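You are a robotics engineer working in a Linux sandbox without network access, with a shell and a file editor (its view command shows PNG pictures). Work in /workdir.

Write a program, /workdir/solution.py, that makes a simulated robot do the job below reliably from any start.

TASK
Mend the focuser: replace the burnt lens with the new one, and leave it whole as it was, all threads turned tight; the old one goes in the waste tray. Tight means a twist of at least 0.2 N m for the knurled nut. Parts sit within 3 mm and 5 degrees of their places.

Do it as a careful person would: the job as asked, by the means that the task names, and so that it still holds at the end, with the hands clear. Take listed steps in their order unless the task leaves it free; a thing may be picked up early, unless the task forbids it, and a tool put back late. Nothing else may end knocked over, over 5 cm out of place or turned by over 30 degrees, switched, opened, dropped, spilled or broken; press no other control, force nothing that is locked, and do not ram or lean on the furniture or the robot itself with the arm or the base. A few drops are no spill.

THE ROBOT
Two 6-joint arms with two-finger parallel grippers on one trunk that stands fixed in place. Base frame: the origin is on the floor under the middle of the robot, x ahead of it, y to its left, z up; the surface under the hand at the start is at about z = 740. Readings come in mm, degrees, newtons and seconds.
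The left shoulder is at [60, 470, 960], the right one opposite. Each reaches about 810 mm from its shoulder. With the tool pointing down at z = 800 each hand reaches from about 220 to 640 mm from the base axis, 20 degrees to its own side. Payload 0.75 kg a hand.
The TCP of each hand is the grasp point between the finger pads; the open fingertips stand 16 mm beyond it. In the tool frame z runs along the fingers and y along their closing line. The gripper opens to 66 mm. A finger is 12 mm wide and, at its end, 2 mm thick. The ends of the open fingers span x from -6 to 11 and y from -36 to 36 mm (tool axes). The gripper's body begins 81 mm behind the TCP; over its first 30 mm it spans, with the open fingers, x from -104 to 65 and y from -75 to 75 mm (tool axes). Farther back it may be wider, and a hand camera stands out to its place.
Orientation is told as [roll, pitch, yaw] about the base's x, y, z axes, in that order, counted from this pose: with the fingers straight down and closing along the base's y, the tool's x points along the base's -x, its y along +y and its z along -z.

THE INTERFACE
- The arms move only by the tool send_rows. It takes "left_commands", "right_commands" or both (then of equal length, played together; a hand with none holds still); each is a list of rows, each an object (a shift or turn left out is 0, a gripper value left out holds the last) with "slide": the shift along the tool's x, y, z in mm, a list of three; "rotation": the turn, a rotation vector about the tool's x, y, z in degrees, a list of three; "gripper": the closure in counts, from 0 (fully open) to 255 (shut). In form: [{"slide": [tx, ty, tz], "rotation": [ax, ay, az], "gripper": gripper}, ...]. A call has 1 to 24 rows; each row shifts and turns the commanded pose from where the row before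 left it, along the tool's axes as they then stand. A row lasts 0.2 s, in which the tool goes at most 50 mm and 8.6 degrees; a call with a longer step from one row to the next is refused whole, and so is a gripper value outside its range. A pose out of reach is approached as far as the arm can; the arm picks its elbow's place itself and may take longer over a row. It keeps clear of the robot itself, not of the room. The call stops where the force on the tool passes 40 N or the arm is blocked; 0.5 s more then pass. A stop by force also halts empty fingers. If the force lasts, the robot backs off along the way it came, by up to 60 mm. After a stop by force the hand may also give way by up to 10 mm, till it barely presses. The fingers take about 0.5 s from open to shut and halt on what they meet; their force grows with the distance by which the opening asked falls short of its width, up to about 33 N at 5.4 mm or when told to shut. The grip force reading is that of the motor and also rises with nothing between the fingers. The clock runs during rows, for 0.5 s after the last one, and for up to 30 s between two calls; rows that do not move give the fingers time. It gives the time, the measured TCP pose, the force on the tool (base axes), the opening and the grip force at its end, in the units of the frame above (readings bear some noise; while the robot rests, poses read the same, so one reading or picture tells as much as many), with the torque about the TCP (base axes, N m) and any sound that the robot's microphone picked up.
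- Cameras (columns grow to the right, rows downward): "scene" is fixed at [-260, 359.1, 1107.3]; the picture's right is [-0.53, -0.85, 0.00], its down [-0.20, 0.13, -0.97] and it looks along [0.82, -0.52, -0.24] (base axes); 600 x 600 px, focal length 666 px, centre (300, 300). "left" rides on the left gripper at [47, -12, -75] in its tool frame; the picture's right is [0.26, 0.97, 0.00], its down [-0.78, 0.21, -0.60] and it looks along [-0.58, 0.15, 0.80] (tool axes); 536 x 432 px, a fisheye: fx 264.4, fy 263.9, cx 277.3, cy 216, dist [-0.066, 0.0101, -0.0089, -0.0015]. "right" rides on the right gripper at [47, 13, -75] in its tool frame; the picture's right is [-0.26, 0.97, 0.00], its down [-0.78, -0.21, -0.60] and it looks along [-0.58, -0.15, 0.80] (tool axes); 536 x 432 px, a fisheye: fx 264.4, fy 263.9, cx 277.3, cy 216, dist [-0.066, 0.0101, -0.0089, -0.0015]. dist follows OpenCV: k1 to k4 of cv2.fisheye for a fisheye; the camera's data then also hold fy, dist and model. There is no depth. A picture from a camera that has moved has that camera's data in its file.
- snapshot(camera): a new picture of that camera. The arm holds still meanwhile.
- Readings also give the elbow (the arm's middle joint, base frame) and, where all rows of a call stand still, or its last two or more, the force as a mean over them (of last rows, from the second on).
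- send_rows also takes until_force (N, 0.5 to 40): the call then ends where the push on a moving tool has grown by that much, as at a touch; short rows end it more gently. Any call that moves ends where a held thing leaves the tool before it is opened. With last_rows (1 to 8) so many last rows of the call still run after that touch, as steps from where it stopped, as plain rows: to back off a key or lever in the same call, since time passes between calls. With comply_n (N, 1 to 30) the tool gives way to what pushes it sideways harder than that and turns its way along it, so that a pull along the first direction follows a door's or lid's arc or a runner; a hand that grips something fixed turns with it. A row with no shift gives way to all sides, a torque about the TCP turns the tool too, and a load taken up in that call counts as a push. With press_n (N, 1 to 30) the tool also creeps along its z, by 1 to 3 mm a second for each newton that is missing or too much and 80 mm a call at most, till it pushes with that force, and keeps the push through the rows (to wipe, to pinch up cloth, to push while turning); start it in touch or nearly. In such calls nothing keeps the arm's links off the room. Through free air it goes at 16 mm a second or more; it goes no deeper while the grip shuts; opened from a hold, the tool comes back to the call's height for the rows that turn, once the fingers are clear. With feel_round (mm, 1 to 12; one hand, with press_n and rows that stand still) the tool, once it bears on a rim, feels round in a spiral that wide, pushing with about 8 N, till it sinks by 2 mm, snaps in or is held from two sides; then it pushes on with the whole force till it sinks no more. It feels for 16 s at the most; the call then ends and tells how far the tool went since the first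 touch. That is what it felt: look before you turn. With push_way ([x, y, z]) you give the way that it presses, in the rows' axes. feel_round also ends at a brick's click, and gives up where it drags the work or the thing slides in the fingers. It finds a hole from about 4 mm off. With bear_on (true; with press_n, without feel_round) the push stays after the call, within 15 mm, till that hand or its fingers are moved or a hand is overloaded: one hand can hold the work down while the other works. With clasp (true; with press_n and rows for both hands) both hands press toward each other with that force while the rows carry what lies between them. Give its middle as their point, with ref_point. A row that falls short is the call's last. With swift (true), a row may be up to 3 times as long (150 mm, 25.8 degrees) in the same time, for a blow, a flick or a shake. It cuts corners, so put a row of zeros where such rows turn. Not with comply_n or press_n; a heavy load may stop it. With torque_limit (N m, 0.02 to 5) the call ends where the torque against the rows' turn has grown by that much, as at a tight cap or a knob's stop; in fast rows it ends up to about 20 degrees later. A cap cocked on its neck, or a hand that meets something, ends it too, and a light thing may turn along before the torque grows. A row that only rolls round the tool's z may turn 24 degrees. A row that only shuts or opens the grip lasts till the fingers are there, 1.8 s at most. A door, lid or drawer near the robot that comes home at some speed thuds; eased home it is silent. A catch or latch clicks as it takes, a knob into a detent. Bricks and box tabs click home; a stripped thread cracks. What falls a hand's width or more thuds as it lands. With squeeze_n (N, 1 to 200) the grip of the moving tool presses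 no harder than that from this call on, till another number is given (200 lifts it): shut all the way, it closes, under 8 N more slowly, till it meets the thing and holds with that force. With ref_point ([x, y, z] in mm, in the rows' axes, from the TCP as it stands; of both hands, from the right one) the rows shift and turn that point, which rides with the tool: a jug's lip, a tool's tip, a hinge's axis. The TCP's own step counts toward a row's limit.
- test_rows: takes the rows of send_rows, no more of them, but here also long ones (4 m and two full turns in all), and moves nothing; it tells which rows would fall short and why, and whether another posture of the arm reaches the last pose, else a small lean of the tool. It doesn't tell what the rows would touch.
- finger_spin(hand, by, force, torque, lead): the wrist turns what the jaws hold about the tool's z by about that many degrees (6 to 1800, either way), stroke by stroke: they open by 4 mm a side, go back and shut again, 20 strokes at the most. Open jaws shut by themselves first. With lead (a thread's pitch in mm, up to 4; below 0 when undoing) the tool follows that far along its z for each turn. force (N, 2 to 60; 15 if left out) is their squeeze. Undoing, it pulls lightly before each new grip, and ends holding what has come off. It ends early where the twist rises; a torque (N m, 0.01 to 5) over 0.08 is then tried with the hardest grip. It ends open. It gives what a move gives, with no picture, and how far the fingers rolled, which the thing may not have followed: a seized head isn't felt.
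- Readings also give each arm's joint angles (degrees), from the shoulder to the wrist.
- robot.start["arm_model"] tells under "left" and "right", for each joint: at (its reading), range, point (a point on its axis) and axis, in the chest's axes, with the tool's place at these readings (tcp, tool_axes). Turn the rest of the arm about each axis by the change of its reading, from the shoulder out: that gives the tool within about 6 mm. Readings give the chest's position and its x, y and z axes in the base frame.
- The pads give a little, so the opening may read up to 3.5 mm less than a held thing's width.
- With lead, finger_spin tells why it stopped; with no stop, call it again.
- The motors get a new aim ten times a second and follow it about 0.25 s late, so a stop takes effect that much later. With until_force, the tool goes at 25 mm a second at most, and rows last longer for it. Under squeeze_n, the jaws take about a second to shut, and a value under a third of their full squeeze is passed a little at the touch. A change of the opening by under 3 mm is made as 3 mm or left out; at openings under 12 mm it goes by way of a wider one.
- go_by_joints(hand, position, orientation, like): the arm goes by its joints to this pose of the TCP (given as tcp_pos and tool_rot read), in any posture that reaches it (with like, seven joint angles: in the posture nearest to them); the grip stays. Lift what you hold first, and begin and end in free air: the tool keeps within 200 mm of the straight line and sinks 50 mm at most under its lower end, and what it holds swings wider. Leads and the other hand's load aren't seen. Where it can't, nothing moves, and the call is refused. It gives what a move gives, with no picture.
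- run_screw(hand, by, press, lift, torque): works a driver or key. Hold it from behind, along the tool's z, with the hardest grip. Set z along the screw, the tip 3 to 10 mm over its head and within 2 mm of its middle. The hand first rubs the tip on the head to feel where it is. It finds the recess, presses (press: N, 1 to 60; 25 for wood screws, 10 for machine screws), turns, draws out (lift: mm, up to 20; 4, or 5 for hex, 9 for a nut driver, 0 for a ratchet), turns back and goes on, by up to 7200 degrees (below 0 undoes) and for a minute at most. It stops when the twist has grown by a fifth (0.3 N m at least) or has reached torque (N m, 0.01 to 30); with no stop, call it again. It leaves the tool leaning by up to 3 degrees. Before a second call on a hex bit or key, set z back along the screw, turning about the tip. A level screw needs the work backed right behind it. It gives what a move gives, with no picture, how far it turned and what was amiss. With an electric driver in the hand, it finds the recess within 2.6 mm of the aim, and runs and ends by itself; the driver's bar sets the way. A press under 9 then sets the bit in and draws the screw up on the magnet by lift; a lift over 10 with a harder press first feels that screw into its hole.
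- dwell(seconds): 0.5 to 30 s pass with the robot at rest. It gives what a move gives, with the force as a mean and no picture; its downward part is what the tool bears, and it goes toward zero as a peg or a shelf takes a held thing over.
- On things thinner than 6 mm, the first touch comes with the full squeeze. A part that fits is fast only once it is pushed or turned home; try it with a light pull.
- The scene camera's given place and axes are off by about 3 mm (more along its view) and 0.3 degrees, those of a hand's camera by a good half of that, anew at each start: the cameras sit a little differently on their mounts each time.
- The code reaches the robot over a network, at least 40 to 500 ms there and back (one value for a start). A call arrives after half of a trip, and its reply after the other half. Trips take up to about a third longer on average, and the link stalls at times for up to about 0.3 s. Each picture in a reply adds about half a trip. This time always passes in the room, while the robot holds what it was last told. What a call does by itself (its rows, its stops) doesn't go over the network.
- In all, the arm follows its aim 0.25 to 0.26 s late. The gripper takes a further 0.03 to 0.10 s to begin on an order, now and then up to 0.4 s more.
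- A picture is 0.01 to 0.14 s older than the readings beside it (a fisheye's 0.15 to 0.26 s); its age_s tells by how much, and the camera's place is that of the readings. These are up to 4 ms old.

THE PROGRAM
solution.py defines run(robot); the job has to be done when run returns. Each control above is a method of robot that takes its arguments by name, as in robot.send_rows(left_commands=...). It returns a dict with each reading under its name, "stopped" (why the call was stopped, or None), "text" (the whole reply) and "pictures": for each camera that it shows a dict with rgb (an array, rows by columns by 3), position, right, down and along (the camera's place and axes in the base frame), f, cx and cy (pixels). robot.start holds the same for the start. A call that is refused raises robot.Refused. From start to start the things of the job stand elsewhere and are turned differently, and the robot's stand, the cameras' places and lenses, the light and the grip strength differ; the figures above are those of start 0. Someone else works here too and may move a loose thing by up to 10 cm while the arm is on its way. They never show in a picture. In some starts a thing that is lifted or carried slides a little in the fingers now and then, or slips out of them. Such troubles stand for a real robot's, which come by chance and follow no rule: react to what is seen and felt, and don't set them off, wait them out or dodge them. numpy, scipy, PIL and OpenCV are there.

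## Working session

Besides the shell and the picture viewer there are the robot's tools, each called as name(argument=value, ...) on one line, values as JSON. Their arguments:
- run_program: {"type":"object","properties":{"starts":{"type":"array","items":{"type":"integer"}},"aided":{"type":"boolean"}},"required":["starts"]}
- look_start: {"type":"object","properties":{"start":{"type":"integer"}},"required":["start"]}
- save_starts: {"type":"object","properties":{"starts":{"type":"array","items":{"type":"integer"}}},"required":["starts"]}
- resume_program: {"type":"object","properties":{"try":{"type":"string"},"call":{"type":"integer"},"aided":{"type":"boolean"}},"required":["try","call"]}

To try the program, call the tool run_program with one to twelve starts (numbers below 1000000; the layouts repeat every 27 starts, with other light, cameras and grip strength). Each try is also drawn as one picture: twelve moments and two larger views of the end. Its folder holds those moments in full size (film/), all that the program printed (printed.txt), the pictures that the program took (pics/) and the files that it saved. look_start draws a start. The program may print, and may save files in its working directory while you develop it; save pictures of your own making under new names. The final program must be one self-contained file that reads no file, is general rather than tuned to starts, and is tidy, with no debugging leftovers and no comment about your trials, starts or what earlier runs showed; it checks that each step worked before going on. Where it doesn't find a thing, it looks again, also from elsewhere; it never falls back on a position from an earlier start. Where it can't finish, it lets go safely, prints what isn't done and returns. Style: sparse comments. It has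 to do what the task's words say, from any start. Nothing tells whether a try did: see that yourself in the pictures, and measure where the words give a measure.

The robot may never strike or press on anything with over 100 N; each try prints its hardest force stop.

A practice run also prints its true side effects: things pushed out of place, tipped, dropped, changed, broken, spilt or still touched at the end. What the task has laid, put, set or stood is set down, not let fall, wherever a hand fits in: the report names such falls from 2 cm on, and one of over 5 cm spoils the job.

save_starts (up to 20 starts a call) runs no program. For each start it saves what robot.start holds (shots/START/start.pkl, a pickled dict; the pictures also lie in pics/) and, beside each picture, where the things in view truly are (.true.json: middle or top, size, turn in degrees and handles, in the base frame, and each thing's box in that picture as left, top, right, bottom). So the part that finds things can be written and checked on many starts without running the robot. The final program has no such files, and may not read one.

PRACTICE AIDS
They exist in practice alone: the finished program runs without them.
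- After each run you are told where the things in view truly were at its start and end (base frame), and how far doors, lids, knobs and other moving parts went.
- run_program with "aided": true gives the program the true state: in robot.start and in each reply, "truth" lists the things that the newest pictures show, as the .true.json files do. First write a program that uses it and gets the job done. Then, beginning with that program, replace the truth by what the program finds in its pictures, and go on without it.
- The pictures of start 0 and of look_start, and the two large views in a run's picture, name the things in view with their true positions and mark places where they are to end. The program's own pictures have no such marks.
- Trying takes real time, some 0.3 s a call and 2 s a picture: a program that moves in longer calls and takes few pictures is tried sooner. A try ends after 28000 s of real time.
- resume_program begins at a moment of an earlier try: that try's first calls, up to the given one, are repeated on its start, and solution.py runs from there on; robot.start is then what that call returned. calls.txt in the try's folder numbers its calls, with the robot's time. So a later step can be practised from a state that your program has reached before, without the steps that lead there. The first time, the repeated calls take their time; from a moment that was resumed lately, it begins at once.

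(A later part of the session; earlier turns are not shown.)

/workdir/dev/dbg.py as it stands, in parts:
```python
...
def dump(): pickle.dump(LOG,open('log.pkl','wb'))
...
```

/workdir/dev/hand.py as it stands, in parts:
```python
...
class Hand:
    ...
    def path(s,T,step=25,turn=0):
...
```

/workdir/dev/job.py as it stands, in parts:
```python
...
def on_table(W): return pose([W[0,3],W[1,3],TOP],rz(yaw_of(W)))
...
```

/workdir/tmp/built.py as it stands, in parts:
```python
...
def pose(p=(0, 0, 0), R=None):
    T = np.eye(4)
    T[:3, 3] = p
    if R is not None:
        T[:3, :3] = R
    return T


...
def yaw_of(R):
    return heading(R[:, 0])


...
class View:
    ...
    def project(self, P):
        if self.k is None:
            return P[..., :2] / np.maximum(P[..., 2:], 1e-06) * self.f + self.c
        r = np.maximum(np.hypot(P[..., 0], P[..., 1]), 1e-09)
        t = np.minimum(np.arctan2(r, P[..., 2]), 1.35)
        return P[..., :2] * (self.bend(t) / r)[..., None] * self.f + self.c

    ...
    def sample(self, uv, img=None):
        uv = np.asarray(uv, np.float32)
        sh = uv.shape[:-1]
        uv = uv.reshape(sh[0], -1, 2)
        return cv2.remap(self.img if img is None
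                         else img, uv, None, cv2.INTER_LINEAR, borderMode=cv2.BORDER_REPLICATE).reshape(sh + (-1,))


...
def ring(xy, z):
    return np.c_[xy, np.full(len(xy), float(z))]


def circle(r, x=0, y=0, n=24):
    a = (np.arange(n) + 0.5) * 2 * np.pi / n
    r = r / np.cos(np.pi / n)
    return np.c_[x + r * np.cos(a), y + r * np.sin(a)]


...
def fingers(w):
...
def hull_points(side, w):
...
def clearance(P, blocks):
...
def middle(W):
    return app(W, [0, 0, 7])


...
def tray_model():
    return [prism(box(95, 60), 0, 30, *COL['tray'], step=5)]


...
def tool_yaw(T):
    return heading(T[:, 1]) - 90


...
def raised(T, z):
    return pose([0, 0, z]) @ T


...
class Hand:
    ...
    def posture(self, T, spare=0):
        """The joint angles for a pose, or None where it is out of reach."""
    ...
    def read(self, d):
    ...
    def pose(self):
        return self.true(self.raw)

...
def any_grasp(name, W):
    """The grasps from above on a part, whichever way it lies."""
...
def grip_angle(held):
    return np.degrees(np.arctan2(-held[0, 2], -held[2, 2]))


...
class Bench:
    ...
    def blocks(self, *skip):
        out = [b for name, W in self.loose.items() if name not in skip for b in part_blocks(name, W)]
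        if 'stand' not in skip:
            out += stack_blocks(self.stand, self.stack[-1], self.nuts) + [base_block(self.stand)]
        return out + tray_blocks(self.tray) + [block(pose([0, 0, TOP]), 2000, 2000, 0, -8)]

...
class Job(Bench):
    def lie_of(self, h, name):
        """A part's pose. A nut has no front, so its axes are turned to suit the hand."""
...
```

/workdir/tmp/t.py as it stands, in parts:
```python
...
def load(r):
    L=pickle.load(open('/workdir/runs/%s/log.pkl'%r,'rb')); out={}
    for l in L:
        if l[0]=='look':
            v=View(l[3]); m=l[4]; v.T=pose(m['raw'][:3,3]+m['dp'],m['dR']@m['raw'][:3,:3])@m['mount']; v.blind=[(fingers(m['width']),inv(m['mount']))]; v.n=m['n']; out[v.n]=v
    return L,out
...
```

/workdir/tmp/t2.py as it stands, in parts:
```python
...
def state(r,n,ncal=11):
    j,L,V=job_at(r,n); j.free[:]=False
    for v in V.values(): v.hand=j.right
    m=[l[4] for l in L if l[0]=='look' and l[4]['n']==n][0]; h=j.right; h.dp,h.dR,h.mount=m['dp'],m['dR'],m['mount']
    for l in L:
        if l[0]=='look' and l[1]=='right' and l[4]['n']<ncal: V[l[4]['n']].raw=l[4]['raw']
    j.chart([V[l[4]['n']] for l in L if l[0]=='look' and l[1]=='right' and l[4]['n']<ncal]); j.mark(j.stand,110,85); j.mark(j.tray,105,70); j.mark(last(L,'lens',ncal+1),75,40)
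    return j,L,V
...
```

```bash
cd /workdir; sed -n 1,30p tools/fits.py; python3 tools/fits.py 053_start14 3 1 134-139 2>&1 | tail -3; grep -v "see hunt\|lower\|take\|turned" runs/053_start14/notes.txt | tail -22 | cut -c1-170
```

```text
import sys;sys.path.insert(0,'/workdir/dev')
from hand import *
# usage: fits.py run cols scale n n n...   (a-b ranges allowed)
L=pickle.load(open('runs/%s/log.pkl'%sys.argv[1],'rb')); cols=int(sys.argv[2]); sc=float(sys.argv[3])
ns=[]; crop=None; raw=False
for a in sys.argv[4:]:
    if a=='raw': raw=True
    elif ',' in a: crop=[int(x) for x in a.split(',')]
    else: ns+=list(range(int(a.split('-')[0]),int(a.split('-')[-1])+1))
looks={l[4]['n']:l for l in L if l[0]=='look'}; ims=[]
for n in ns:
    if n not in looks: continue
    fs=[l for l in L if l[0]=='fit' and l[1]==n]
    im=draw(View(looks[n][3]),[] if raw else [f[5] for f in fs],sc,crop).copy()
    cv2.putText(im,'%d %s '%(n,looks[n][2])+' '.join('%s %.2f'%(f[2],f[4]) for f in fs[:4]),(4,14),0,.5,(0,0,255),1); ims.append(im)
while len(ims)%cols: ims.append(ims[0]*0)
cv2.imwrite('tmp/a.png',np.vstack([np.hstack(ims[i:i+cols]) for i in range(0,len(ims),cols)]))
1164/209     see stand 0.84 [ 431.4  -125.9   737.09] 83.7 tilt [ 0.46 -0.25] moved [-0.13  0.25 -0.09]
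1173/209     haul [ 433.1  -123.4   834.43] [-11.6 -11.9 -13.5] 47.7
1174/209     haul [ 438.7  -119.1   834.83] [-15.  -14.1 -11.9] 47.7
1175/209     haul [ 445.2  -113.1   834.63] [-15.6 -17.   -9.6] 47.7
1176/209     haul [ 450.9  -108.3   834.53] [-15.5 -15.3 -11.3] 47.7
1177/209     haul [ 457.3  -101.5   834.23] [-16.2 -16.4  -9.3] 47.7
1178/209     haul [463.2  -96.1  834.23] [-17.8 -15.7  -8.8] 47.7
1179/209     haul [468.9  -89.9  834.33] [-18.2 -17.8  -7.2] 47.7
1180/209     haul [471.4  -87.5  834.13] [-18.1 -17.3  -7.3] 47.7
1181/209     haul [472.8  -86.3  834.13] [-18.9 -18.8  -6.6] 47.7
1182/209     haul [475.1  -84.   834.03] [-19.7 -18.4  -6.4] 47.7
1183/209     haul [477.4  -81.8  834.03] [-19.6 -19.   -5.6] 47.7
1184/209     haul [479.8  -79.6  834.23] [-20.4 -19.3  -6.1] 47.7
1185/209     haul [482.2  -77.2  834.13] [-20.2 -19.3  -5.6] 47.7
1186/209     haul [484.5  -75.3  834.23] [-20.8 -18.6  -6.4] 47.7
1187/209     haul [486.6  -73.3  834.13] [-20.5 -19.7  -5.3] 47.7
1188/209     haul [488.8  -70.9  834.23] [-21.7 -20.5  -5. ] 47.7
1189/209     haul [491.2  -68.8  834.23] [-21.6 -21.   -5.8] 47.7
1190/209     haul [493.3  -66.8  834.03] [-21.7 -21.6  -5.4] 47.7
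1190/209 hauled right [-21.7 -21.6  -5.4] 47.7
1197/210     see stand 0.81 [491.76 -70.21 736.5 ] 82.2 tilt [ 0.34 -0.02] moved [ 0.35  1.26 -3.5 ]
1197/210 stand at [491.76 -70.21 736.5 ] 82.23430510495547 goal [493.29 -67.53] 83.358847272408
```

View /workdir/tmp/a.png

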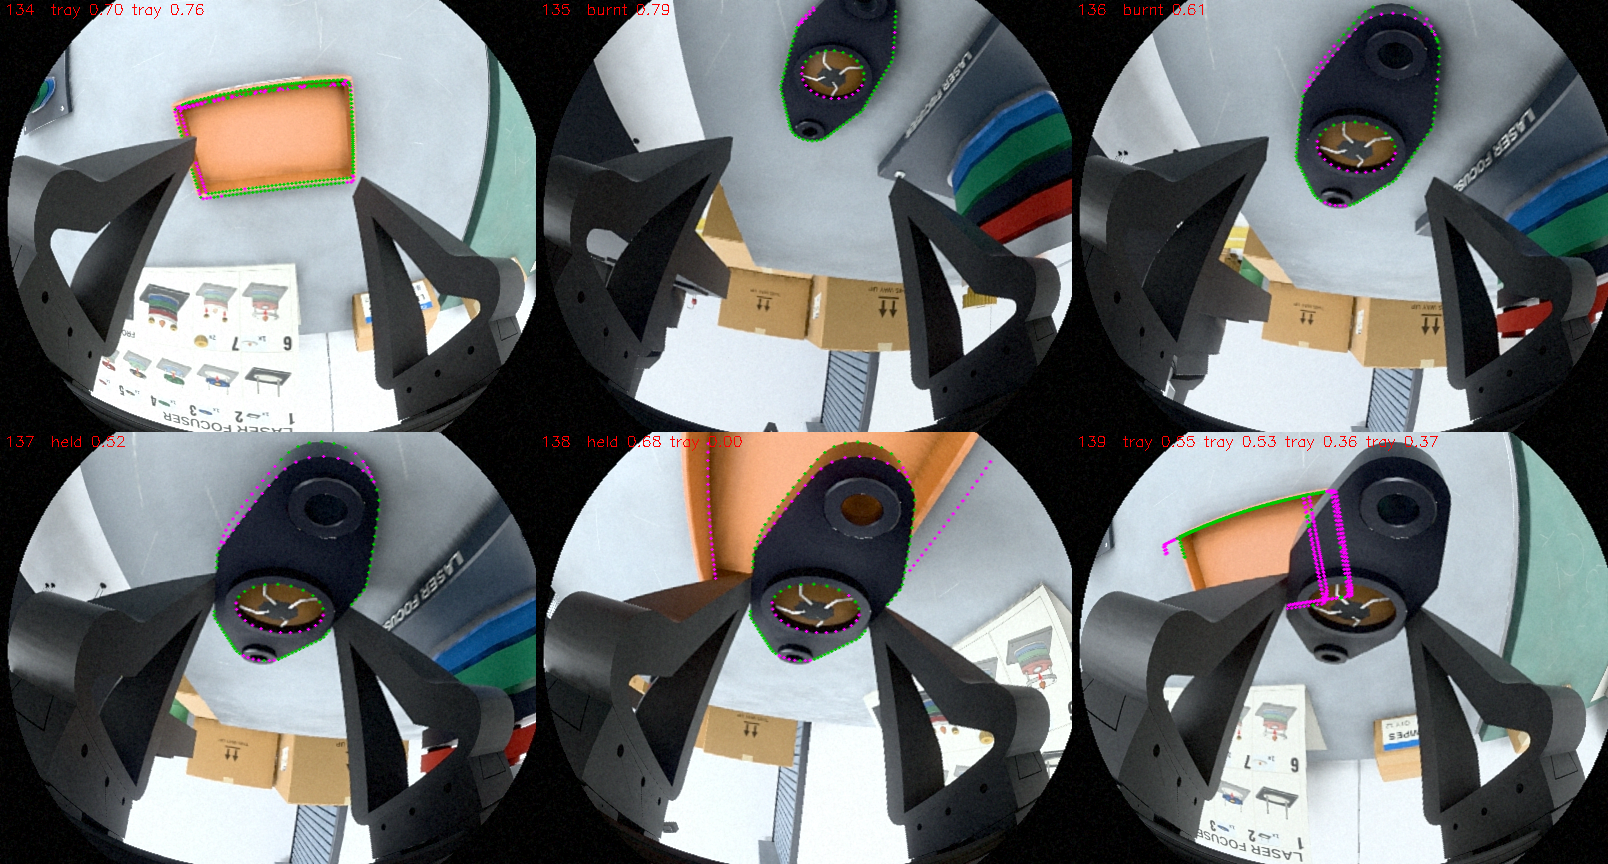

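```bash
cd /workdir; sed -n 40,175p dev/vis.py
```

```text
        g=np.linspace(0,1.35,400); t=np.interp(r,s.bend(g),g)
        return np.concatenate([m*(np.sin(t)/r)[...,None],np.cos(t)[...,None]],-1)
    def inside(s,uv,m=3):
        ok=(uv[...,0]>m)&(uv[...,0]<s.w-1-m)&(uv[...,1]>m)&(uv[...,1]<s.h-1-m)
        return ok if s.k is None else ok&(np.linalg.norm(uv-s.c,axis=-1)<264-m)
    def sample(s,uv,img=None):
        uv=np.asarray(uv,np.float32); sh=uv.shape[:-1]
        uv=uv.reshape(sh[0],-1,2)
        return cv2.remap(s.img if img is None else img,uv,None,cv2.INTER_LINEAR,borderMode=cv2.BORDER_REPLICATE).reshape(sh+(-1,))

class Solid:
    """Convex solid between two rings of points; its ends and its side have a colour each."""
    def __init__(s,lo,hi,top,side,step=3.0,weight=1.0,rims=(1,1),upright=True):
        s.top,s.side=np.array(top,float),np.array(side,float); s.weight=weight
        n=len(lo); nx=np.roll(np.arange(n),-1); mid=(lo.mean(0)+hi.mean(0))/2
        N=unit(np.cross(lo[nx]-lo+hi[nx]-hi,hi-lo+hi[nx]-lo[nx]))
        N*=np.sign(((lo-mid)*N).sum(1))[:,None]
        N=np.vstack([N,[0,0,-1],[0,0,1]])
        s.N=N; s.D=(np.vstack([lo,hi])@N.T).max(0)
        s.mid=mid; s.rad=np.linalg.norm(np.vstack([lo,hi])-mid,axis=1).max()
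        E=[]
        for i in range(n):
            if rims[0]: E.append((lo[i],lo[nx[i]],i,n,True))
            if rims[1]: E.append((hi[i],hi[nx[i]],i,n+1,True))
            if upright: E.append((lo[i],hi[i],i,i-1 if i else n-1,False))
        P,T,F,S,L=[],[],[],[],[]
        for a,b,fa,fb,rim in E:
            l=np.linalg.norm(b-a); k=max(1,int(round(l/step)))
            for u in (np.arange(k)+.5)/k:
                P.append(a+(b-a)*u);T.append((b-a)/max(l,1e-9));F.append((fa,fb));S.append(rim);L.append(l/k)
        s.P,s.Tn,s.F,s.rim,s.len=np.array(P).reshape(-1,3),np.array(T).reshape(-1,3),np.array(F,int).reshape(-1,2),np.array(S,bool),np.array(L)
    def edges(s,eye):
        front=(s.N@eye-s.D>0)[s.F]
        return np.flatnonzero((front[:,0]!=front[:,1])|(front[:,0]&front[:,1]&s.rim))
    def hit(s,eye,d):
        t=np.full(len(d),np.inf); face=np.zeros(len(d),int)
        m=s.mid-eye; along=d@m
        i=np.flatnonzero((m@m-along**2<s.rad**2)&(along>-s.rad))
        if len(i):
            den=d[i]@s.N.T; den[np.abs(den)<1e-9]=1e-9
            q=(s.D-s.N@eye)/den
            qin=np.where(den<0,q,-np.inf); f=qin.argmax(1); tin=qin.max(1)
            ok=(tin<np.where(den>0,q,np.inf).min(1))&(tin>0)
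            t[i[ok]]=tin[ok]; face[i[ok]]=f[ok]
        return t,face

def ring(xy,z): return np.c_[xy,np.full(len(xy),float(z))]
def circle(r,x=0,y=0,n=24):
    a=(np.arange(n)+.5)*2*np.pi/n; r=r/np.cos(np.pi/n)
    return np.c_[x+r*np.cos(a),y+r*np.sin(a)]
def prism(xy,z0,z1,top,side,**kw): return Solid(ring(xy,z0),ring(xy,z1),top,side,**kw)
def box(hx,hy): return np.array([[hx,hy],[-hx,hy],[-hx,-hy],[hx,-hy]],float)
def outline(r,fx,fy):
    c=np.array([46.,0]); v=np.array([fx,fy])-c
    a=np.arctan2(v[1],v[0])-np.arccos(r/np.linalg.norm(v))
    t=np.linspace(-a,a,11)
    half=np.vstack([[fx,-fy],c+r*1.005*np.c_[np.cos(t),np.sin(t)],[fx,fy]])
    return np.vstack([half,-half])

TABLE=np.array([178.,182,188])
def cast(scene,d):
    """scene: (solids, pose in the camera) pairs. Gives depth, colour and owner along each ray."""
    depth=np.full(len(d),np.inf); col=np.tile(TABLE,(len(d),1)); who=np.full(len(d),-1)
    for k,(solids,T) in enumerate(scene):
        eye=inv(T)[:3,3]; dl=d@T[:3,:3]
        for so in solids:
            t,f=so.hit(eye,dl); m=t<depth
            if m.any():
                depth[m]=t[m]; who[m]=k
                col[m]=np.where((f[m]>=len(so.N)-2)[:,None],so.top,so.side)
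    return depth,col,who

def edge_points(view,solids,T,others=(),blind=(),gap=2.0,contrast=28):
    eye=inv(T)[:3,3]
    idx=[so.edges(eye) for so in solids]
    P=np.vstack([so.P[i] for so,i in zip(solids,idx)]); Tn=np.vstack([so.Tn[i] for so,i in zip(solids,idx)])
    W=np.concatenate([so.weight*so.len[i] for so,i in zip(solids,idx)])
    ids=np.concatenate([np.c_[np.full(len(i),k),i] for k,i in enumerate(idx)])
    Pc=app(T,P); uv=view.project(Pc); t=(view.project(app(T,P+.1*Tn))-uv)/.1
    W=np.minimum(W*np.linalg.norm(t,axis=1)/4,2); n=unit(t)[:,::-1]*[1,-1]
    r=np.linalg.norm(Pc,axis=1); scene=[(solids,T)]+list(others)
    k=np.flatnonzero(view.inside(uv,6)&(W>0.02))
    k=k[cast(scene,Pc[k]/r[k,None])[0]>r[k]-1.0]
    side=[view.rays(uv[k]+sg*gap*n[k]) for sg in (-1,1)]
    a,b=[cast(scene,d)[1] for d in side]
    ok=np.linalg.norm(b-a,axis=1)>contrast
    if blind:
        for sg in (-1,1):
            ok&=cast(blind,view.rays(uv[k]+sg*3*n[k]))[2]<0
    k=k[ok]
    return dict(P=P[k],uv=uv[k],n=n[k],w=W[k],a=a[ok],b=b[ok],ids=ids[k])

def find_edges(view,e,reach):
    s=np.arange(-reach-1.5,reach+1.51,.5)
    prof=view.sample(e['uv'][:,None]+s[None,:,None]*e['n'][:,None])
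    dc=e['b']-e['a']; g=np.einsum('nsc,nc->ns',prof[:,4:]-prof[:,:-4],unit(dc)); s=s[2:-2]
    peak=(g[:,1:-1]>=g[:,:-2])&(g[:,1:-1]>g[:,2:])
    cap=.45*np.linalg.norm(dc,axis=1)[:,None]
    sc=np.where(peak,np.minimum(g[:,1:-1],cap)*np.exp(-.5*(s[1:-1]/reach)**2)+.05*g[:,1:-1],-1)
    i=sc.argmax(1)+1; r=np.arange(len(i)); g0,g1,g2=g[r,i-1],g[r,i],g[r,i+1]
    off=s[i]+.25*(g0-g2)/np.minimum(g0-2*g1+g2,-1e-6)
    good=(sc.max(1)>0)&(g1>np.maximum(7,.2*cap[:,0]))
    return np.where(good,off,0),good*np.clip(g1/35,0,1)

def nudge(T,x): return T@pose(x[:3],expm(x[3:6]))
def fit(view,solids,T,others=(),blind=(),prior=None,reaches=(8,5,3,2.5,2.5)):
    """Edge fit of a pose in the camera. prior: (pose, six sigmas in the object's axes)."""
    for reach in reaches:
        e=edge_points(view,solids,T,others,blind)
        if len(e['P'])<8: return T,0.,None
        off,q=find_edges(view,e,reach)
        target=(e['uv']*e['n']).sum(1)+off
        pol=np.clip((e['b']-e['a']).sum(1)/150,-1,1); bias=0.
        res=lambda T:(view.project(app(T,e['P']))*e['n']).sum(1)-target
        for it in range(4):
            r0=res(T); J=np.array([(res(nudge(T,np.eye(6)[j]*1e-3))-r0)/1e-3 for j in range(6)]+[pol]).T
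            r=r0+bias*pol
            c=max(.5,reach/(2+it*1.5)); w=e['w']*q/(1+(r/c)**2)**2
            H=(J.T*w)@J; b=(J.T*w)@r
            H[6,6]+=1/.3**2; b[6]+=bias/.3**2
            D=inv(prior[0])@T if prior else np.eye(4); sg=np.array(prior[1] if prior else [100]*3+[1]*3,float)
            H[:6,:6]+=np.diag(1/sg**2); b[:6]+=np.r_[D[:3,3],logm(D[:3,:3])]/sg**2
            x=-np.linalg.solve(H,b); T=nudge(T,x); bias+=x[6]
    r=res(T)+bias*pol
    e.update(r=r,q=q,target=target,pol=pol,bias=bias,cov=np.linalg.inv(H)[:6,:6],wr=w)
    return T,float((e['w']*(q>0)*(np.abs(r)<1)).sum()/e['w'].sum()),e

def shift_search(view,solids,T,others=(),blind=(),span=40,top=1):
    """Turns the line of sight so that the model's edges meet those of the picture."""
    e=edge_points(view,solids,T,others,blind)
    if len(e['P'])<8: return [T]
    k=slice(None,None,max(1,len(e['P'])//250))
    img=cv2.GaussianBlur(view.img,(0,0),1.5)
    g=np.arange(-span,span+1,2.); S=np.stack(np.meshgrid(g,g),-1).reshape(-1,2)
    uv=e['uv'][k][:,None]+S; n=e['n'][k][:,None]*2.5; dc=(e['b']-e['a'])[k]
    d=np.einsum('nsc,nc->ns',view.sample(uv+n,img)-view.sample(uv-n,img),unit(dc))
```

```bash
cd /workdir; for r in 19 2; do echo == $r; grep -v "see hunt\|lower\|take\|turned" runs/053_start$r/notes.txt | grep "hunted\|TROUBLE\|see nut.*74[0-9]\.\|see nut.*75[0-9]\.\|like\|missed" | cut -c1-200 | head -24; done
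```

```text
== 19
81/20     like 0.87
83/21     like 0.86
168/33 TROUBLE the knurled nut slipped out of the fingers
181/38 hunted nut -1 1.06 [ 401.94 -100.08  747.08] 0 94 [([433.0, -78.0, 847.0], -67.0, 0), ([402.0, -108.0, 760.0], -99.0, 0)]
365/61 TROUBLE the burnt lens slipped out of the fingers
379/66 hunted burnt 1.04 [ 328.23 -147.19  748.77] 180 107 [([333.0, -154.0, 748.0], -73.0, 0)]
389/69     like 0.89
391/70     like 0.9
401/71 TROUBLE the new lens slipped out of the fingers
414/76 hunted lens 0.81 [ 467.53 -230.67  747.03] 0 107 [([469.0, -237.0, 757.0], 108.0, 9)]
424/79     like 0.82
426/80     like 0.84
479/86     like 0.9
481/87     like 0.87
535/93     like 0.78
537/94     like 0.74
577/98 TROUBLE the knurled nut cannot be gripped where it lies
582/99 TROUBLE the knurled nut cannot be gripped where it lies
587/100 TROUBLE the knurled nut cannot be gripped where it lies
592/101 TROUBLE the knurled nut cannot be gripped where it lies
597/102 TROUBLE the knurled nut cannot be gripped where it lies
602/103 TROUBLE the knurled nut cannot be gripped where it lies
607/104 TROUBLE the knurled nut cannot be gripped where it lies
== 2
71/20     like 0.86
73/21     like 0.02
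250/43 TROUBLE the knurled nut slipped out of the fingers
263/48 hunted nut 1 1.03 [ 424.04 -149.93  759.97] 0 0 [([426.0, -150.0, 760.0], -26.0, 180), ([434.0, -241.0, 747.0], 174.0, 0)]
263/48 TROUBLE the knurled nut cannot be gripped where it lies
276/53 hunted nut 1 1.0 [ 424.27 -149.61  759.96] 0 45 [([426.0, -150.0, 760.0], -26.0, 180), ([434.0, -241.0, 747.0], 174.0, 0)]
276/53 TROUBLE the knurled nut cannot be gripped where it lies
289/58 hunted nut 1 1.0 [ 424.08 -149.53  759.95] 0 0 [([426.0, -150.0, 760.0], -26.0, 180), ([434.0, -241.0, 747.0], 174.0, 0)]
289/58 TROUBLE the knurled nut cannot be gripped where it lies
302/63 hunted nut 1 0.97 [ 425.09 -148.54  759.91] 0 0 [([426.0, -150.0, 760.0], -26.0, 180), ([434.0, -241.0, 747.0], 174.0, 0)]
302/63 TROUBLE the knurled nut cannot be gripped where it lies
315/68 hunted nut 1 1.01 [ 424.   -149.52  760.01] 0 46 [([426.0, -150.0, 760.0], -26.0, 180), ([434.0, -241.0, 747.0], 174.0, 0)]
315/68 TROUBLE the knurled nut cannot be gripped where it lies
328/73 hunted nut 1 1.04 [ 426.73 -148.82  747.08] 0 -48 [([426.0, -150.0, 760.0], -26.0, 180), ([434.0, -241.0, 747.0], 174.0, 0)]
350/76 TROUBLE the nozzle plate slipped out of the fingers
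364/81 hunted white 1.04 [ 497.72 -267.    747.13] 0 58 [([497.0, -269.0, 755.0], -122.0, 0)]
443/93     like 0.87
445/94     like 0.84
476/97     like 0.9
478/98     like 0.88
533/104     like 0.92
535/105     like 0.91
589/112     like 0.78
591/113     like 0.75
```

```bash
cd /workdir/tmp; cat > t4.py <<'EOF'
exec(open('t2.py').read().split("if __name__")[0])
j,L,V=state('053_start2',47); h=j.right; j.nuts={}; name='nut 1'
j.loose={name:pose([424,-150,753])}; W=j.lie_of(h,name); print(app(inv(j.stand),W[:3,3]))
gs=any_grasp(name,W); print(len(gs))
rows=[]
for g in gs:
    G=W@g.T; P=app(G,hull_points('right',g.opening)); B=j.blocks(name)
    cs=[clearance(P,[b]) for b in B]
    rows.append((min(cs),int(np.argmin(cs)),round(grip_angle(inv(g.T))),round(tool_yaw(G)-yaw_of(j.stand)),h.posture(G) is not None,h.posture(raised(G,70)) is not None,int(np.argmin([clearance(p[None],[B[int(np.argmin(cs))]]) for p in P]))))
for r in sorted(rows,reverse=True)[:25]: print(r)
print(len(B)); print(hull_points('right',40).round().tolist())
EOF
python3 t4.py
```

```text
[-19.65  46.91  13.  ]
144
(np.float64(1.857812226932765), 5, 24, -56, True, True, 4)
(np.float64(1.857812226932765), 5, 24, -71, True, True, 4)
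(np.float64(1.857812226932765), 5, 24, -86, False, True, 4)
(np.float64(1.857812226932765), 5, 24, -101, False, True, 4)
(np.float64(1.857812226932765), 5, -24, -236, True, True, 0)
(np.float64(1.857812226932765), 5, -24, -251, True, True, 0)
(np.float64(1.857812226932765), 5, -24, -266, False, False, 0)
(np.float64(1.857812226932765), 5, -24, -281, False, True, 0)
(np.float64(1.238602013167565), 5, 41, -41, True, True, 4)
(np.float64(1.238602013167565), 5, 41, -56, True, True, 4)
(np.float64(1.238602013167565), 5, 41, -71, False, False, 4)
(np.float64(1.238602013167565), 5, 41, -86, False, False, 4)
(np.float64(1.238602013167565), 5, 41, -101, False, False, 4)
(np.float64(1.238602013167565), 5, 41, -116, True, True, 4)
(np.float64(1.2386020131674513), 5, -41, -221, True, True, 1)
(np.float64(1.2386020131674513), 5, -41, -236, True, True, 0)
(np.float64(1.2386020131674513), 5, -41, -251, True, False, 0)
(np.float64(1.2386020131674513), 5, -41, -266, False, False, 0)
(np.float64(1.2386020131674513), 5, -41, -281, False, False, 0)
(np.float64(1.2386020131674513), 5, -41, -296, True, True, 0)
(np.float64(1.2386020131674513), 5, -41, -311, True, True, 0)
(np.float64(1.0476657572486339), 3, 41, -131, True, True, 27)
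(np.float64(0.5064317946643762), 3, -24, -296, True, True, 34)
(np.float64(-0.7446031557381367), 3, -41, -206, True, True, 7)
(np.float64(-0.8136504735145191), 2, 41, -386, True, True, 26)
11
[[-2.0, -20.0, 16.0], [-2.0, 20.0, 16.0], [-2.0, -23.0, 16.0], [-2.0, 23.0, 16.0], [8.0, -20.0, 16.0], [8.0, 20.0, 16.0], [8.0, -23.0, 16.0], [8.0, 23.0, 16.0], [-8.0, -21.0, 0.0], [-8.0, 21.0, 0.0], [-8.0, -29.0, 0.0], [-8.0, 29.0, 0.0], [11.0, -21.0, 0.0], [11.0, 21.0, 0.0], [11.0, -29.0, 0.0], [11.0, 29.0, 0.0], [-15.0, -23.0, -20.0], [-15.0, 23.0, -20.0], [-15.0, -38.0, -20.0], [-15.0, 38.0, -20.0], [16.0, -23.0, -20.0], [16.0, 23.0, -20.0], [16.0, -38.0, -20.0], [16.0, 38.0, -20.0], [-27.0, -25.0, -40.0], [-27.0, 25.0, -40.0], [-27.0, -45.0, -40.0], [-27.0, 45.0, -40.0], [0.0, -25.0, -40.0], [0.0, 25.0, -40.0], [0.0, -45.0, -40.0], [0.0, 45.0, -40.0], [28.0, -25.0, -40.0], [28.0, 25.0, -40.0], [28.0, -45.0, -40.0], [28.0, 45.0, -40.0], [-20.0, -27.0, -68.0], [-20.0, 27.0, -68.0], [-20.0, -47.0, -68.0], [-20.0, 47.0, -68.0], [20.0, -27.0, -68.0], [20.0, 27.0, -68.0], [20.0, -47.0, -68.0], [20.0, 47.0, -68.0], [-19.0, -76.0, -68.0], [-19.0, -61.0, -68.0], [-19.0, -46.0, -68.0], [-19.0, -30.0, -68.0], [-19.0, -15.0, -68.0], [-19.0, 0.0, -68.0], [-19.0, 15.0, -68.0], [-19.0, 30.0, -68.0], [-19.0, 46.0, -68.0], [-19.0, 61.0, -68.0], [-19.0, 76.0, -68.0], [0.0, -76.0, -68.0], [0.0, -61.0, -68.0], [0.0, -46.0, -68.0], [0.0, -30.0, -68.0], [0.0, -15.0, -68.0], [0.0, 0.0, -68.0], [0.0, 15.0, -68.0], [0.0, 30.0, -68.0], [0.0, 46.0, -68.0], [0.0, 61.0, -68.0], [0.0, 76.0, -68.0], [19.0, -76.0, -68.0], [19.0, -61.0, -68.0], [19.0, -46.0, -68.0], [19.0, -30.0, -68.0], [19.0, -15.0, -68.0], [19.0, 0.0, -68.0], [19.0, 15.0, -68.0], [19.0, 30.0, -68.0], [19.0, 46.0, -68.0], [19.0, 61.0, -68.0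], [19.0, 76.0, -68.0], [35.0, 2.0, -76.0], [35.0, 23.0, -76.0], [52.0, 2.0, -64.0], [52.0, 23.0, -64.0], [66.0, 2.0, -74.0], [66.0, 23.0, -74.0], [-35.0, -23.0, -82.0], [-35.0, 0.0, -82.0], [-35.0, 23.0, -82.0], [-65.0, -23.0, -108.0], [-65.0, 0.0, -108.0], [-65.0, 23.0, -108.0], [-97.0, -23.0, -96.0], [-97.0, 0.0, -96.0], [-97.0, 23.0, -96.0], [-106.0, -23.0, -116.0], [-106.0, 0.0, -116.0], [-106.0, 23.0, -116.0], [-35.0, -35.0, -150.0], [-35.0, -35.0, -190.0], [-35.0, -35.0, -230.0], [-35.0, 35.0, -150.0], [-35.0, 35.0, -190.0], [-35.0, 35.0, -230.0], [35.0, -35.0, -150.0], [35.0, -35.0, -190.0], [35.0, -35.0, -230.0], [35.0, 35.0, -150.0], [35.0, 35.0, -190.0], [35.0, 35.0, -230.0]]
```

```bash
cd /workdir; grep -v "see hunt\|lower\|take\|turned" runs/053_start13/notes.txt | grep "nut\|held" | sed -n '/^1[3-6][0-9][0-9]/p' | grep -v "see nut 0" | cut -c1-150 | head -20; python3 - <<'EOF'
import sys;sys.path.insert(0,'/workdir/dev')
from hand import *
L=pickle.load(open('runs/053_start13/log.pkl','rb'))
looks={l[4]['n']:l for l in L if l[0]=='look'}
fits=[l for l in L if l[0]=='fit' and l[1]>300 and (l[2] in('nut 1','nut -1') or l[2]=='held')]
ims=[]
def crop(n,W):
    l=looks[n]; v=View(l[3]); m=l[4]; v.T=pose(m['raw'][:3,3]+m['dp'],m['dR']@m['raw'][:3,:3])@m['mount']
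    u,w=v.project(app(inv(v.T),middle(W))).astype(int); r=45
    im=cv2.getRectSubPix(np.clip(v.img,0,255).astype(np.uint8),(2*r,2*r),(float(u),float(w)))
    im=cv2.resize(im,None,fx=3.5,fy=3.5,interpolation=cv2.INTER_CUBIC)[...,::-1].copy(); cv2.putText(im,str(n),(4,14),0,.5,(0,0,255),1); return im
for f in fits[-10:]: ims.append(crop(f[1],f[3])); print(f[1],f[2],round(f[4],2))
for n in (40,41,42,43): ims.append(crop(n,pose([550,-341,740])))
ims.append(crop(43,pose([433,-334,740])))
while len(ims)%5: ims.append(ims[0]*0)
cv2.imwrite('tmp/a.png',np.vstack([np.hstack(ims[i:i+5]) for i in range(0,len(ims),5)]))
EOF
```

```text
1332/289     see held 0.81 [ 496.3  -385.31  791.37] 128.8 tilt [-0.74 -1.18] moved [ 2.29  2.15 -0.03]
1381/297     see held 0.92 [ 358.67 -331.99  785.52] 114.9 tilt [-0.01 -0.35] moved [ 0.07  0.43 -0.27]
1414/301     see held 0.86 [ 317.23 -182.32  785.27] 109.0 tilt [-0.01 -0.41] moved [ 0.41 -0.1   0.45]
1443/306     see held 0.83 [ 385.88 -150.3   766.71] 99.0 tilt [ 0.14 -1.27] moved [-0.76 -0.38 -0.4 ]
1447/307     see held 0.84 [ 496.95 -209.21  877.28] 71.6 tilt [ 0.69 -0.22] moved [-0.05 -0.01  0.01]
1449/308     see held 0.84 [ 496.53 -209.3   860.71] 72.0 tilt [0.09 0.28] moved [ 0.   -0.02  0.02]
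1500/313     see held 0.86 [ 363.66 -327.65  771.18] 114.9 tilt [ 0.15 -1.36] moved [0.51 0.14 0.19]
1504/314     see held 0.92 [ 497.73 -208.07  875.52] 71.2 tilt [0.65 0.13] moved [ 0.   -0.02 -0.05]
1506/315     see held 0.91 [ 496.6  -209.01  857.31] 71.4 tilt [0.88 0.4 ] moved [-0.04 -0.03  0.08]
1549/320     see held 0.88 [ 498.34 -397.24  770.74] 129.7 tilt [0.81 0.19] moved [0.76 1.09 0.06]
1553/321     see held 0.84 [ 498.18 -208.23  880.42] 71.5 tilt [ 0.15 -0.03] moved [ 0.07 -0.08 -0.03]
1555/322     see held 0.89 [ 496.33 -209.18  855.9 ] 72.0 tilt [0.34 0.11] moved [-0.   -0.03  0.17]
1585/324     see nut -1 0.2 [ 418.57 -312.8   740.14] 20.4 tilt [0.01 0.  ] moved [-15.33  18.19   0.14]
1587/325     see nut -1 1.0 [ 408.28 -303.34  739.81] -0.0 tilt [-0.05 -0.13] moved [ 0.28  0.66 -0.19]
1587/325     see nut -1 1.0 [ 408.29 -303.3   739.64] -0.0 tilt [-0.1  -0.26] moved [ 0.01  0.04 -0.17]
1587/325 seek nut -1 1.8 (array([ 408.29, -303.3 ,  739.64]), 0, 0)
1591/326     see nut -1 0.98 [ 408.11 -300.49  739.39] 25.6 tilt [-0.06 -0.03] moved [-0.18  2.82 -0.24]
1593/327     see nut -1 1.0 [ 407.8  -299.72  739.77] 25.6 tilt [-0.01 -0.02] moved [-0.31  0.76  0.38]
1598/327 picked nut -1 [-0.2  -0.22  0.29] 23.0
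1600/328     see held 0.88 [ 409.36 -298.72  771.02] 26.1 tilt [-0.03  0.24] moved [0.32 0.28 0.15]
325 nut -1 0.98
326 nut -1 1.0
327 held 0.88
328 held 0.93
329 held 0.93
337 nut 1 0.86
338 nut 1 0.85
339 held 0.59
340 held 0.75
341 held 0.75
```

View /workdir/tmp/a.png

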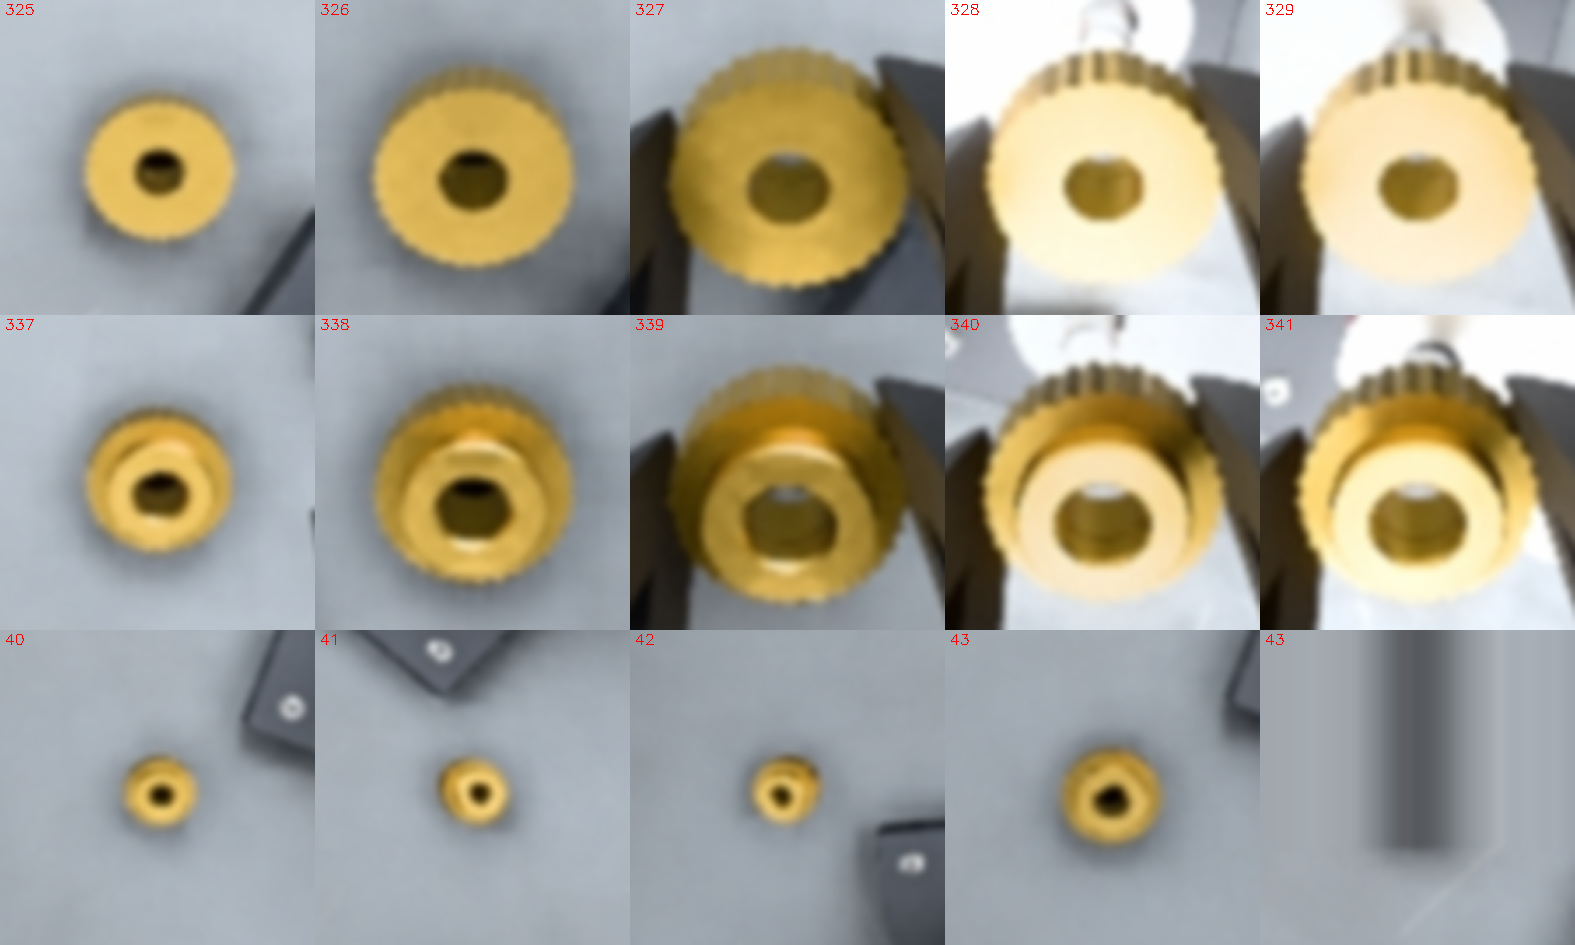

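```bash
cd /workdir/tmp; cat > t6.py <<'EOF'
import sys,glob;sys.path[:0]=['/workdir/dev']
from job import *
def rough(v,W):
    rings=np.array([ring(circle(r),14) for r in np.arange(6,10.6,.5)])
    I=v.sample(v.project(app(inv(v.T)@W,rings))).sum(-1)
    return np.abs(np.diff(I,axis=0)).sum(0).mean()/I.mean()
for r in sorted(glob.glob('/workdir/runs/05[0-3]_start*')+glob.glob('/workdir/runs/049_start*')):
    try: L=pickle.load(open(r+'/log.pkl','rb'))
    except Exception: continue
    looks={l[4]['n']:l for l in L if l[0]=='look'}; out=[]
    for f in L:
        if f[0]=='fit' and f[2] in('nut 1','nut -1') and f[4]>.5:
            l=looks[f[1]]; m=l[4]; v=View(l[3]); v.T=pose(m['raw'][:3,3]+m['dp'],m['dR']@m['raw'][:3,:3])@m['mount']
            d=np.linalg.norm(v.T[:3,3]-f[3][:3,3])
            if d>165: continue
            ts=[t for t in (m.get('truth') or []) if 'nut' in t['name'] and 'centre' in t and np.linalg.norm(np.array(t['centre'])-f[3][:3,3])<25]
            out.append('%s%d:%.2f'%('' if not ts or ts[0]['tilt']<10 else '*T%d*'%ts[0]['tilt'],d,rough(v,f[3])))
    if out: print(r[-11:],' '.join(out))
EOF
python3 t6.py
```

```text
/049_start1 129:0.03 164:0.02 125:0.02 128:0.04
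/049_start3 129:0.07 130:0.08
/049_start9 131:0.04 131:0.04
050_start22 140:0.04 108:0.04
/050_start4 129:0.13 127:0.06 127:0.08
051_start10 139:0.04 109:0.12
051_start12 127:0.06
051_start22 127:0.07
/051_start7 129:0.04
052_start10 107:0.15 149:0.03 144:0.03 113:0.06
052_start12 141:0.05 111:0.08
052_start21 127:0.05 126:0.04
052_start22 127:0.08
052_start26 126:0.05 128:0.05
/052_start5 125:0.05 126:0.05
053_start10 131:0.06 132:0.04 131:0.05
053_start11 130:0.04 128:0.05
053_start13 128:0.04 *T180*129:0.62
053_start14 130:0.05 159:0.02 126:0.01 128:0.07
/053_start2 126:0.06
053_start22 126:0.07 126:0.07
053_start24 129:0.09 128:0.07
/053_start4 127:0.06 130:0.06
/053_start6 123:0.07 126:0.06
/053_start7 128:0.05 127:0.04
/053_start8 129:0.07 128:0.06
```

```bash
cd /workdir/tmp; cat > t7.py <<'EOF'
import sys,glob;sys.path[:0]=['/workdir/dev']
from job import *
out=[]
for r in sorted(glob.glob('/workdir/runs/05[0-3]_start*')+glob.glob('/workdir/runs/04[679]_start*')):
    try: L=pickle.load(open(r+'/log.pkl','rb'))
    except Exception: continue
    looks={l[4]['n']:l for l in L if l[0]=='look'}; T=None
    for l in L:
        tr=(l[2].get('truth') if l[0]=='rows' else None) or []
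        for t in tr:
            if t['name']=='waste tray' and 'centre' in t and T is None: T=t
    if T is None: continue
    byview={}
    for f in L:
        if f[0]=='fit' and f[2]=='tray' and f[1]>11: byview.setdefault(f[1],[]).append(f)
    s=''
    for n,fs in byview.items():
        f=fs[-1] if len(fs)<3 else fs[1]; l=looks[n]
        s+=' | %d%s w%d %.2f %s'%(n,l[1][0],l[4]['width'],f[4],I(f[3][:3,3]-np.r_[T['centre'][:2],740]))
        out.append((r[-11:],l,f,T))
    if s: print(r[-11:],I(T['centre'][:2]),s[:230])
pickle.dump(out,open('trays.pkl','wb'))
EOF
python3 t7.py
```

```text
/049_start1 [410 -64]  | 110r w36 0.81 [  2  -2 -14] | 114r w47 0.84 [ 1 -2  0] | 116r w59 0.78 [ -3  -3 -15]
/049_start3 [572 118]  | 112l w66 0.80 [ 14 -13 -11] | 116l w47 0.89 [ 11 -10  -3] | 118l w59 0.79 [  7  -9 -13]
/049_start9 [501 202]  | 104l w66 1.00 [  1   0 -16] | 108l w47 0.85 [ 0 -2 -3] | 110l w59 0.95 [  1  -1 -16]
/050_start4 [510 180]  | 106l w66 0.89 [-5  8 -5] | 110l w47 0.00 [-5  8  0] | 111l w47 0.85 [-16   4  -6] | 112l w47 0.77 [-17   4  -6] | 114l w59 0.92 [-10   9  -5]
052_start21 [505 -17]  | 115r w35 0.98 [ 0  1 -9] | 119r w47 0.76 [ 0  0 -3] | 121r w59 0.96 [  0   0 -10]
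052_start26 [492 181]  | 104l w66 0.94 [  2 -11 -12] | 109l w66 0.93 [  3 -11 -12]
/052_start5 [560 330]  | 139l w66 0.97 [-14   0  -4] | 143l w47 0.59 [-11   0  -2] | 145l w59 0.80 [-14   1  -6]
053_start10 [510 130]  | 105l w66 0.83 [ 4  0 -5] | 109l w47 0.91 [4 0 0] | 111l w59 0.92 [11  5 -3]
053_start11 [560 180]  | 111l w66 0.87 [ 7  6 -4] | 115l w47 0.50 [3 6 1] | 117l w59 0.84 [ 7  7 -4]
053_start14 [610 230]  | 134l w65 0.76 [17  1 -8] | 138l w47 0.00 [17  1  0] | 139l w47 0.53 [14  6  0] | 146l w47 0.10 [41 34 -3] | 148l w59 0.71 [17  0 -8] | 154l w47 0.02 [17  0  1] | 155l w47 0.55 [14  3 -3] | 162l w47 0.59 [58 36 -1] | 164l w59 0.
053_start22 [510 280]  | 118l w66 0.91 [  5  13 -10] | 122l w47 0.65 [ 5 13 -3] | 124l w59 0.75 [  8  12 -11]
053_start24 [510 230]  | 124l w66 0.67 [  5  -1 -10] | 134l w66 0.69 [  5   0 -10] | 138l w47 0.83 [ 4  0 -3] | 140l w59 0.67 [  5  -1 -10]
/053_start4 [510 180]  | 93l w66 0.91 [-4  9 -5] | 97l w47 0.00 [-4  9  0] | 98l w47 0.90 [-15   4  -6] | 99l w47 0.57 [-18   4  -6] | 101l w59 0.94 [-10  10  -4]
/053_start6 [510 180]  | 122l w65 0.88 [  0 -15  -7] | 126l w47 0.00 [  0 -15   0] | 127l w47 0.55 [  0 -14  -9] | 128l w47 0.56 [  5 -14   2] | 130l w59 0.86 [  5 -12  -2]
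/053_start7 [510 180]  | 132l w66 0.84 [ 12   2 -12] | 136l w47 0.84 [12  2  4] | 138l w59 0.85 [ 11   2 -12]
/053_start8 [510 280]  | 140l w65 0.67 [ 1  7 -9] | 146l w47 0.00 [1 7 0] | 147l w47 0.61 [ 0 10 -1] | 148l w47 0.00 [ 0 10  0] | 149l w47 0.69 [ -4   1 -12] | 150l w47 0.47 [-5  1  0] | 152l w59 0.71 [-5  6 -9]
```

```bash
cd /workdir/tmp; cat > t8.py <<'EOF'
import sys,glob;sys.path[:0]=['/workdir/dev']
from job import *
D=pickle.load(open('trays.pkl','rb')); print({str(d[3]['size']) for d in D if 'size' in d[3]}, D[0][3])
def view(l):
    m=l[4]; v=View(l[3]); v.T=pose(m['raw'][:3,3]+m['dp'],m['dR']@m['raw'][:3,:3])@m['mount']; v.blind=[(fingers(m['width']),inv(m['mount']))]; return v
ims=[]
for r,l,f,T in D:
    if (r,l[4]['n']) in (('/049_start1',110),('052_start21',115),('/049_start9',104),('/053_start4',97),('/053_start8',146),('/053_start6',126)):
        v=view(l); W=pose([*T['centre'][:2],740],rz(T['yaw'])); im=np.clip(v.img,0,255).astype(np.uint8)[...,::-1]; im=cv2.resize(im,None,fx=2,fy=2,interpolation=cv2.INTER_CUBIC)
        for P,c in ((W,(0,255,0)),(on_table(f[3]),(255,0,255))):
          for u in v.project(app(inv(v.T)@P,tray_model()[0].P)): cv2.circle(im,tuple((u*2+.5).astype(int).tolist()),1,c,-1)
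        ims.append(im[:520,220:920])
cv2.imwrite('a.png',np.vstack([np.hstack(ims[:3]),np.hstack(ims[3:])]))
EOF
python3 t8.py
```

```text
{'[190.0, 120.0, 30.0]'} {'name': 'waste tray', 'centre': [410.0, -64.0, 755.0], 'size': [190.0, 120.0, 30.0], 'yaw': -178.0, 'tilt': 0, 'foot_top_z': [740.0, 770.0]}
```

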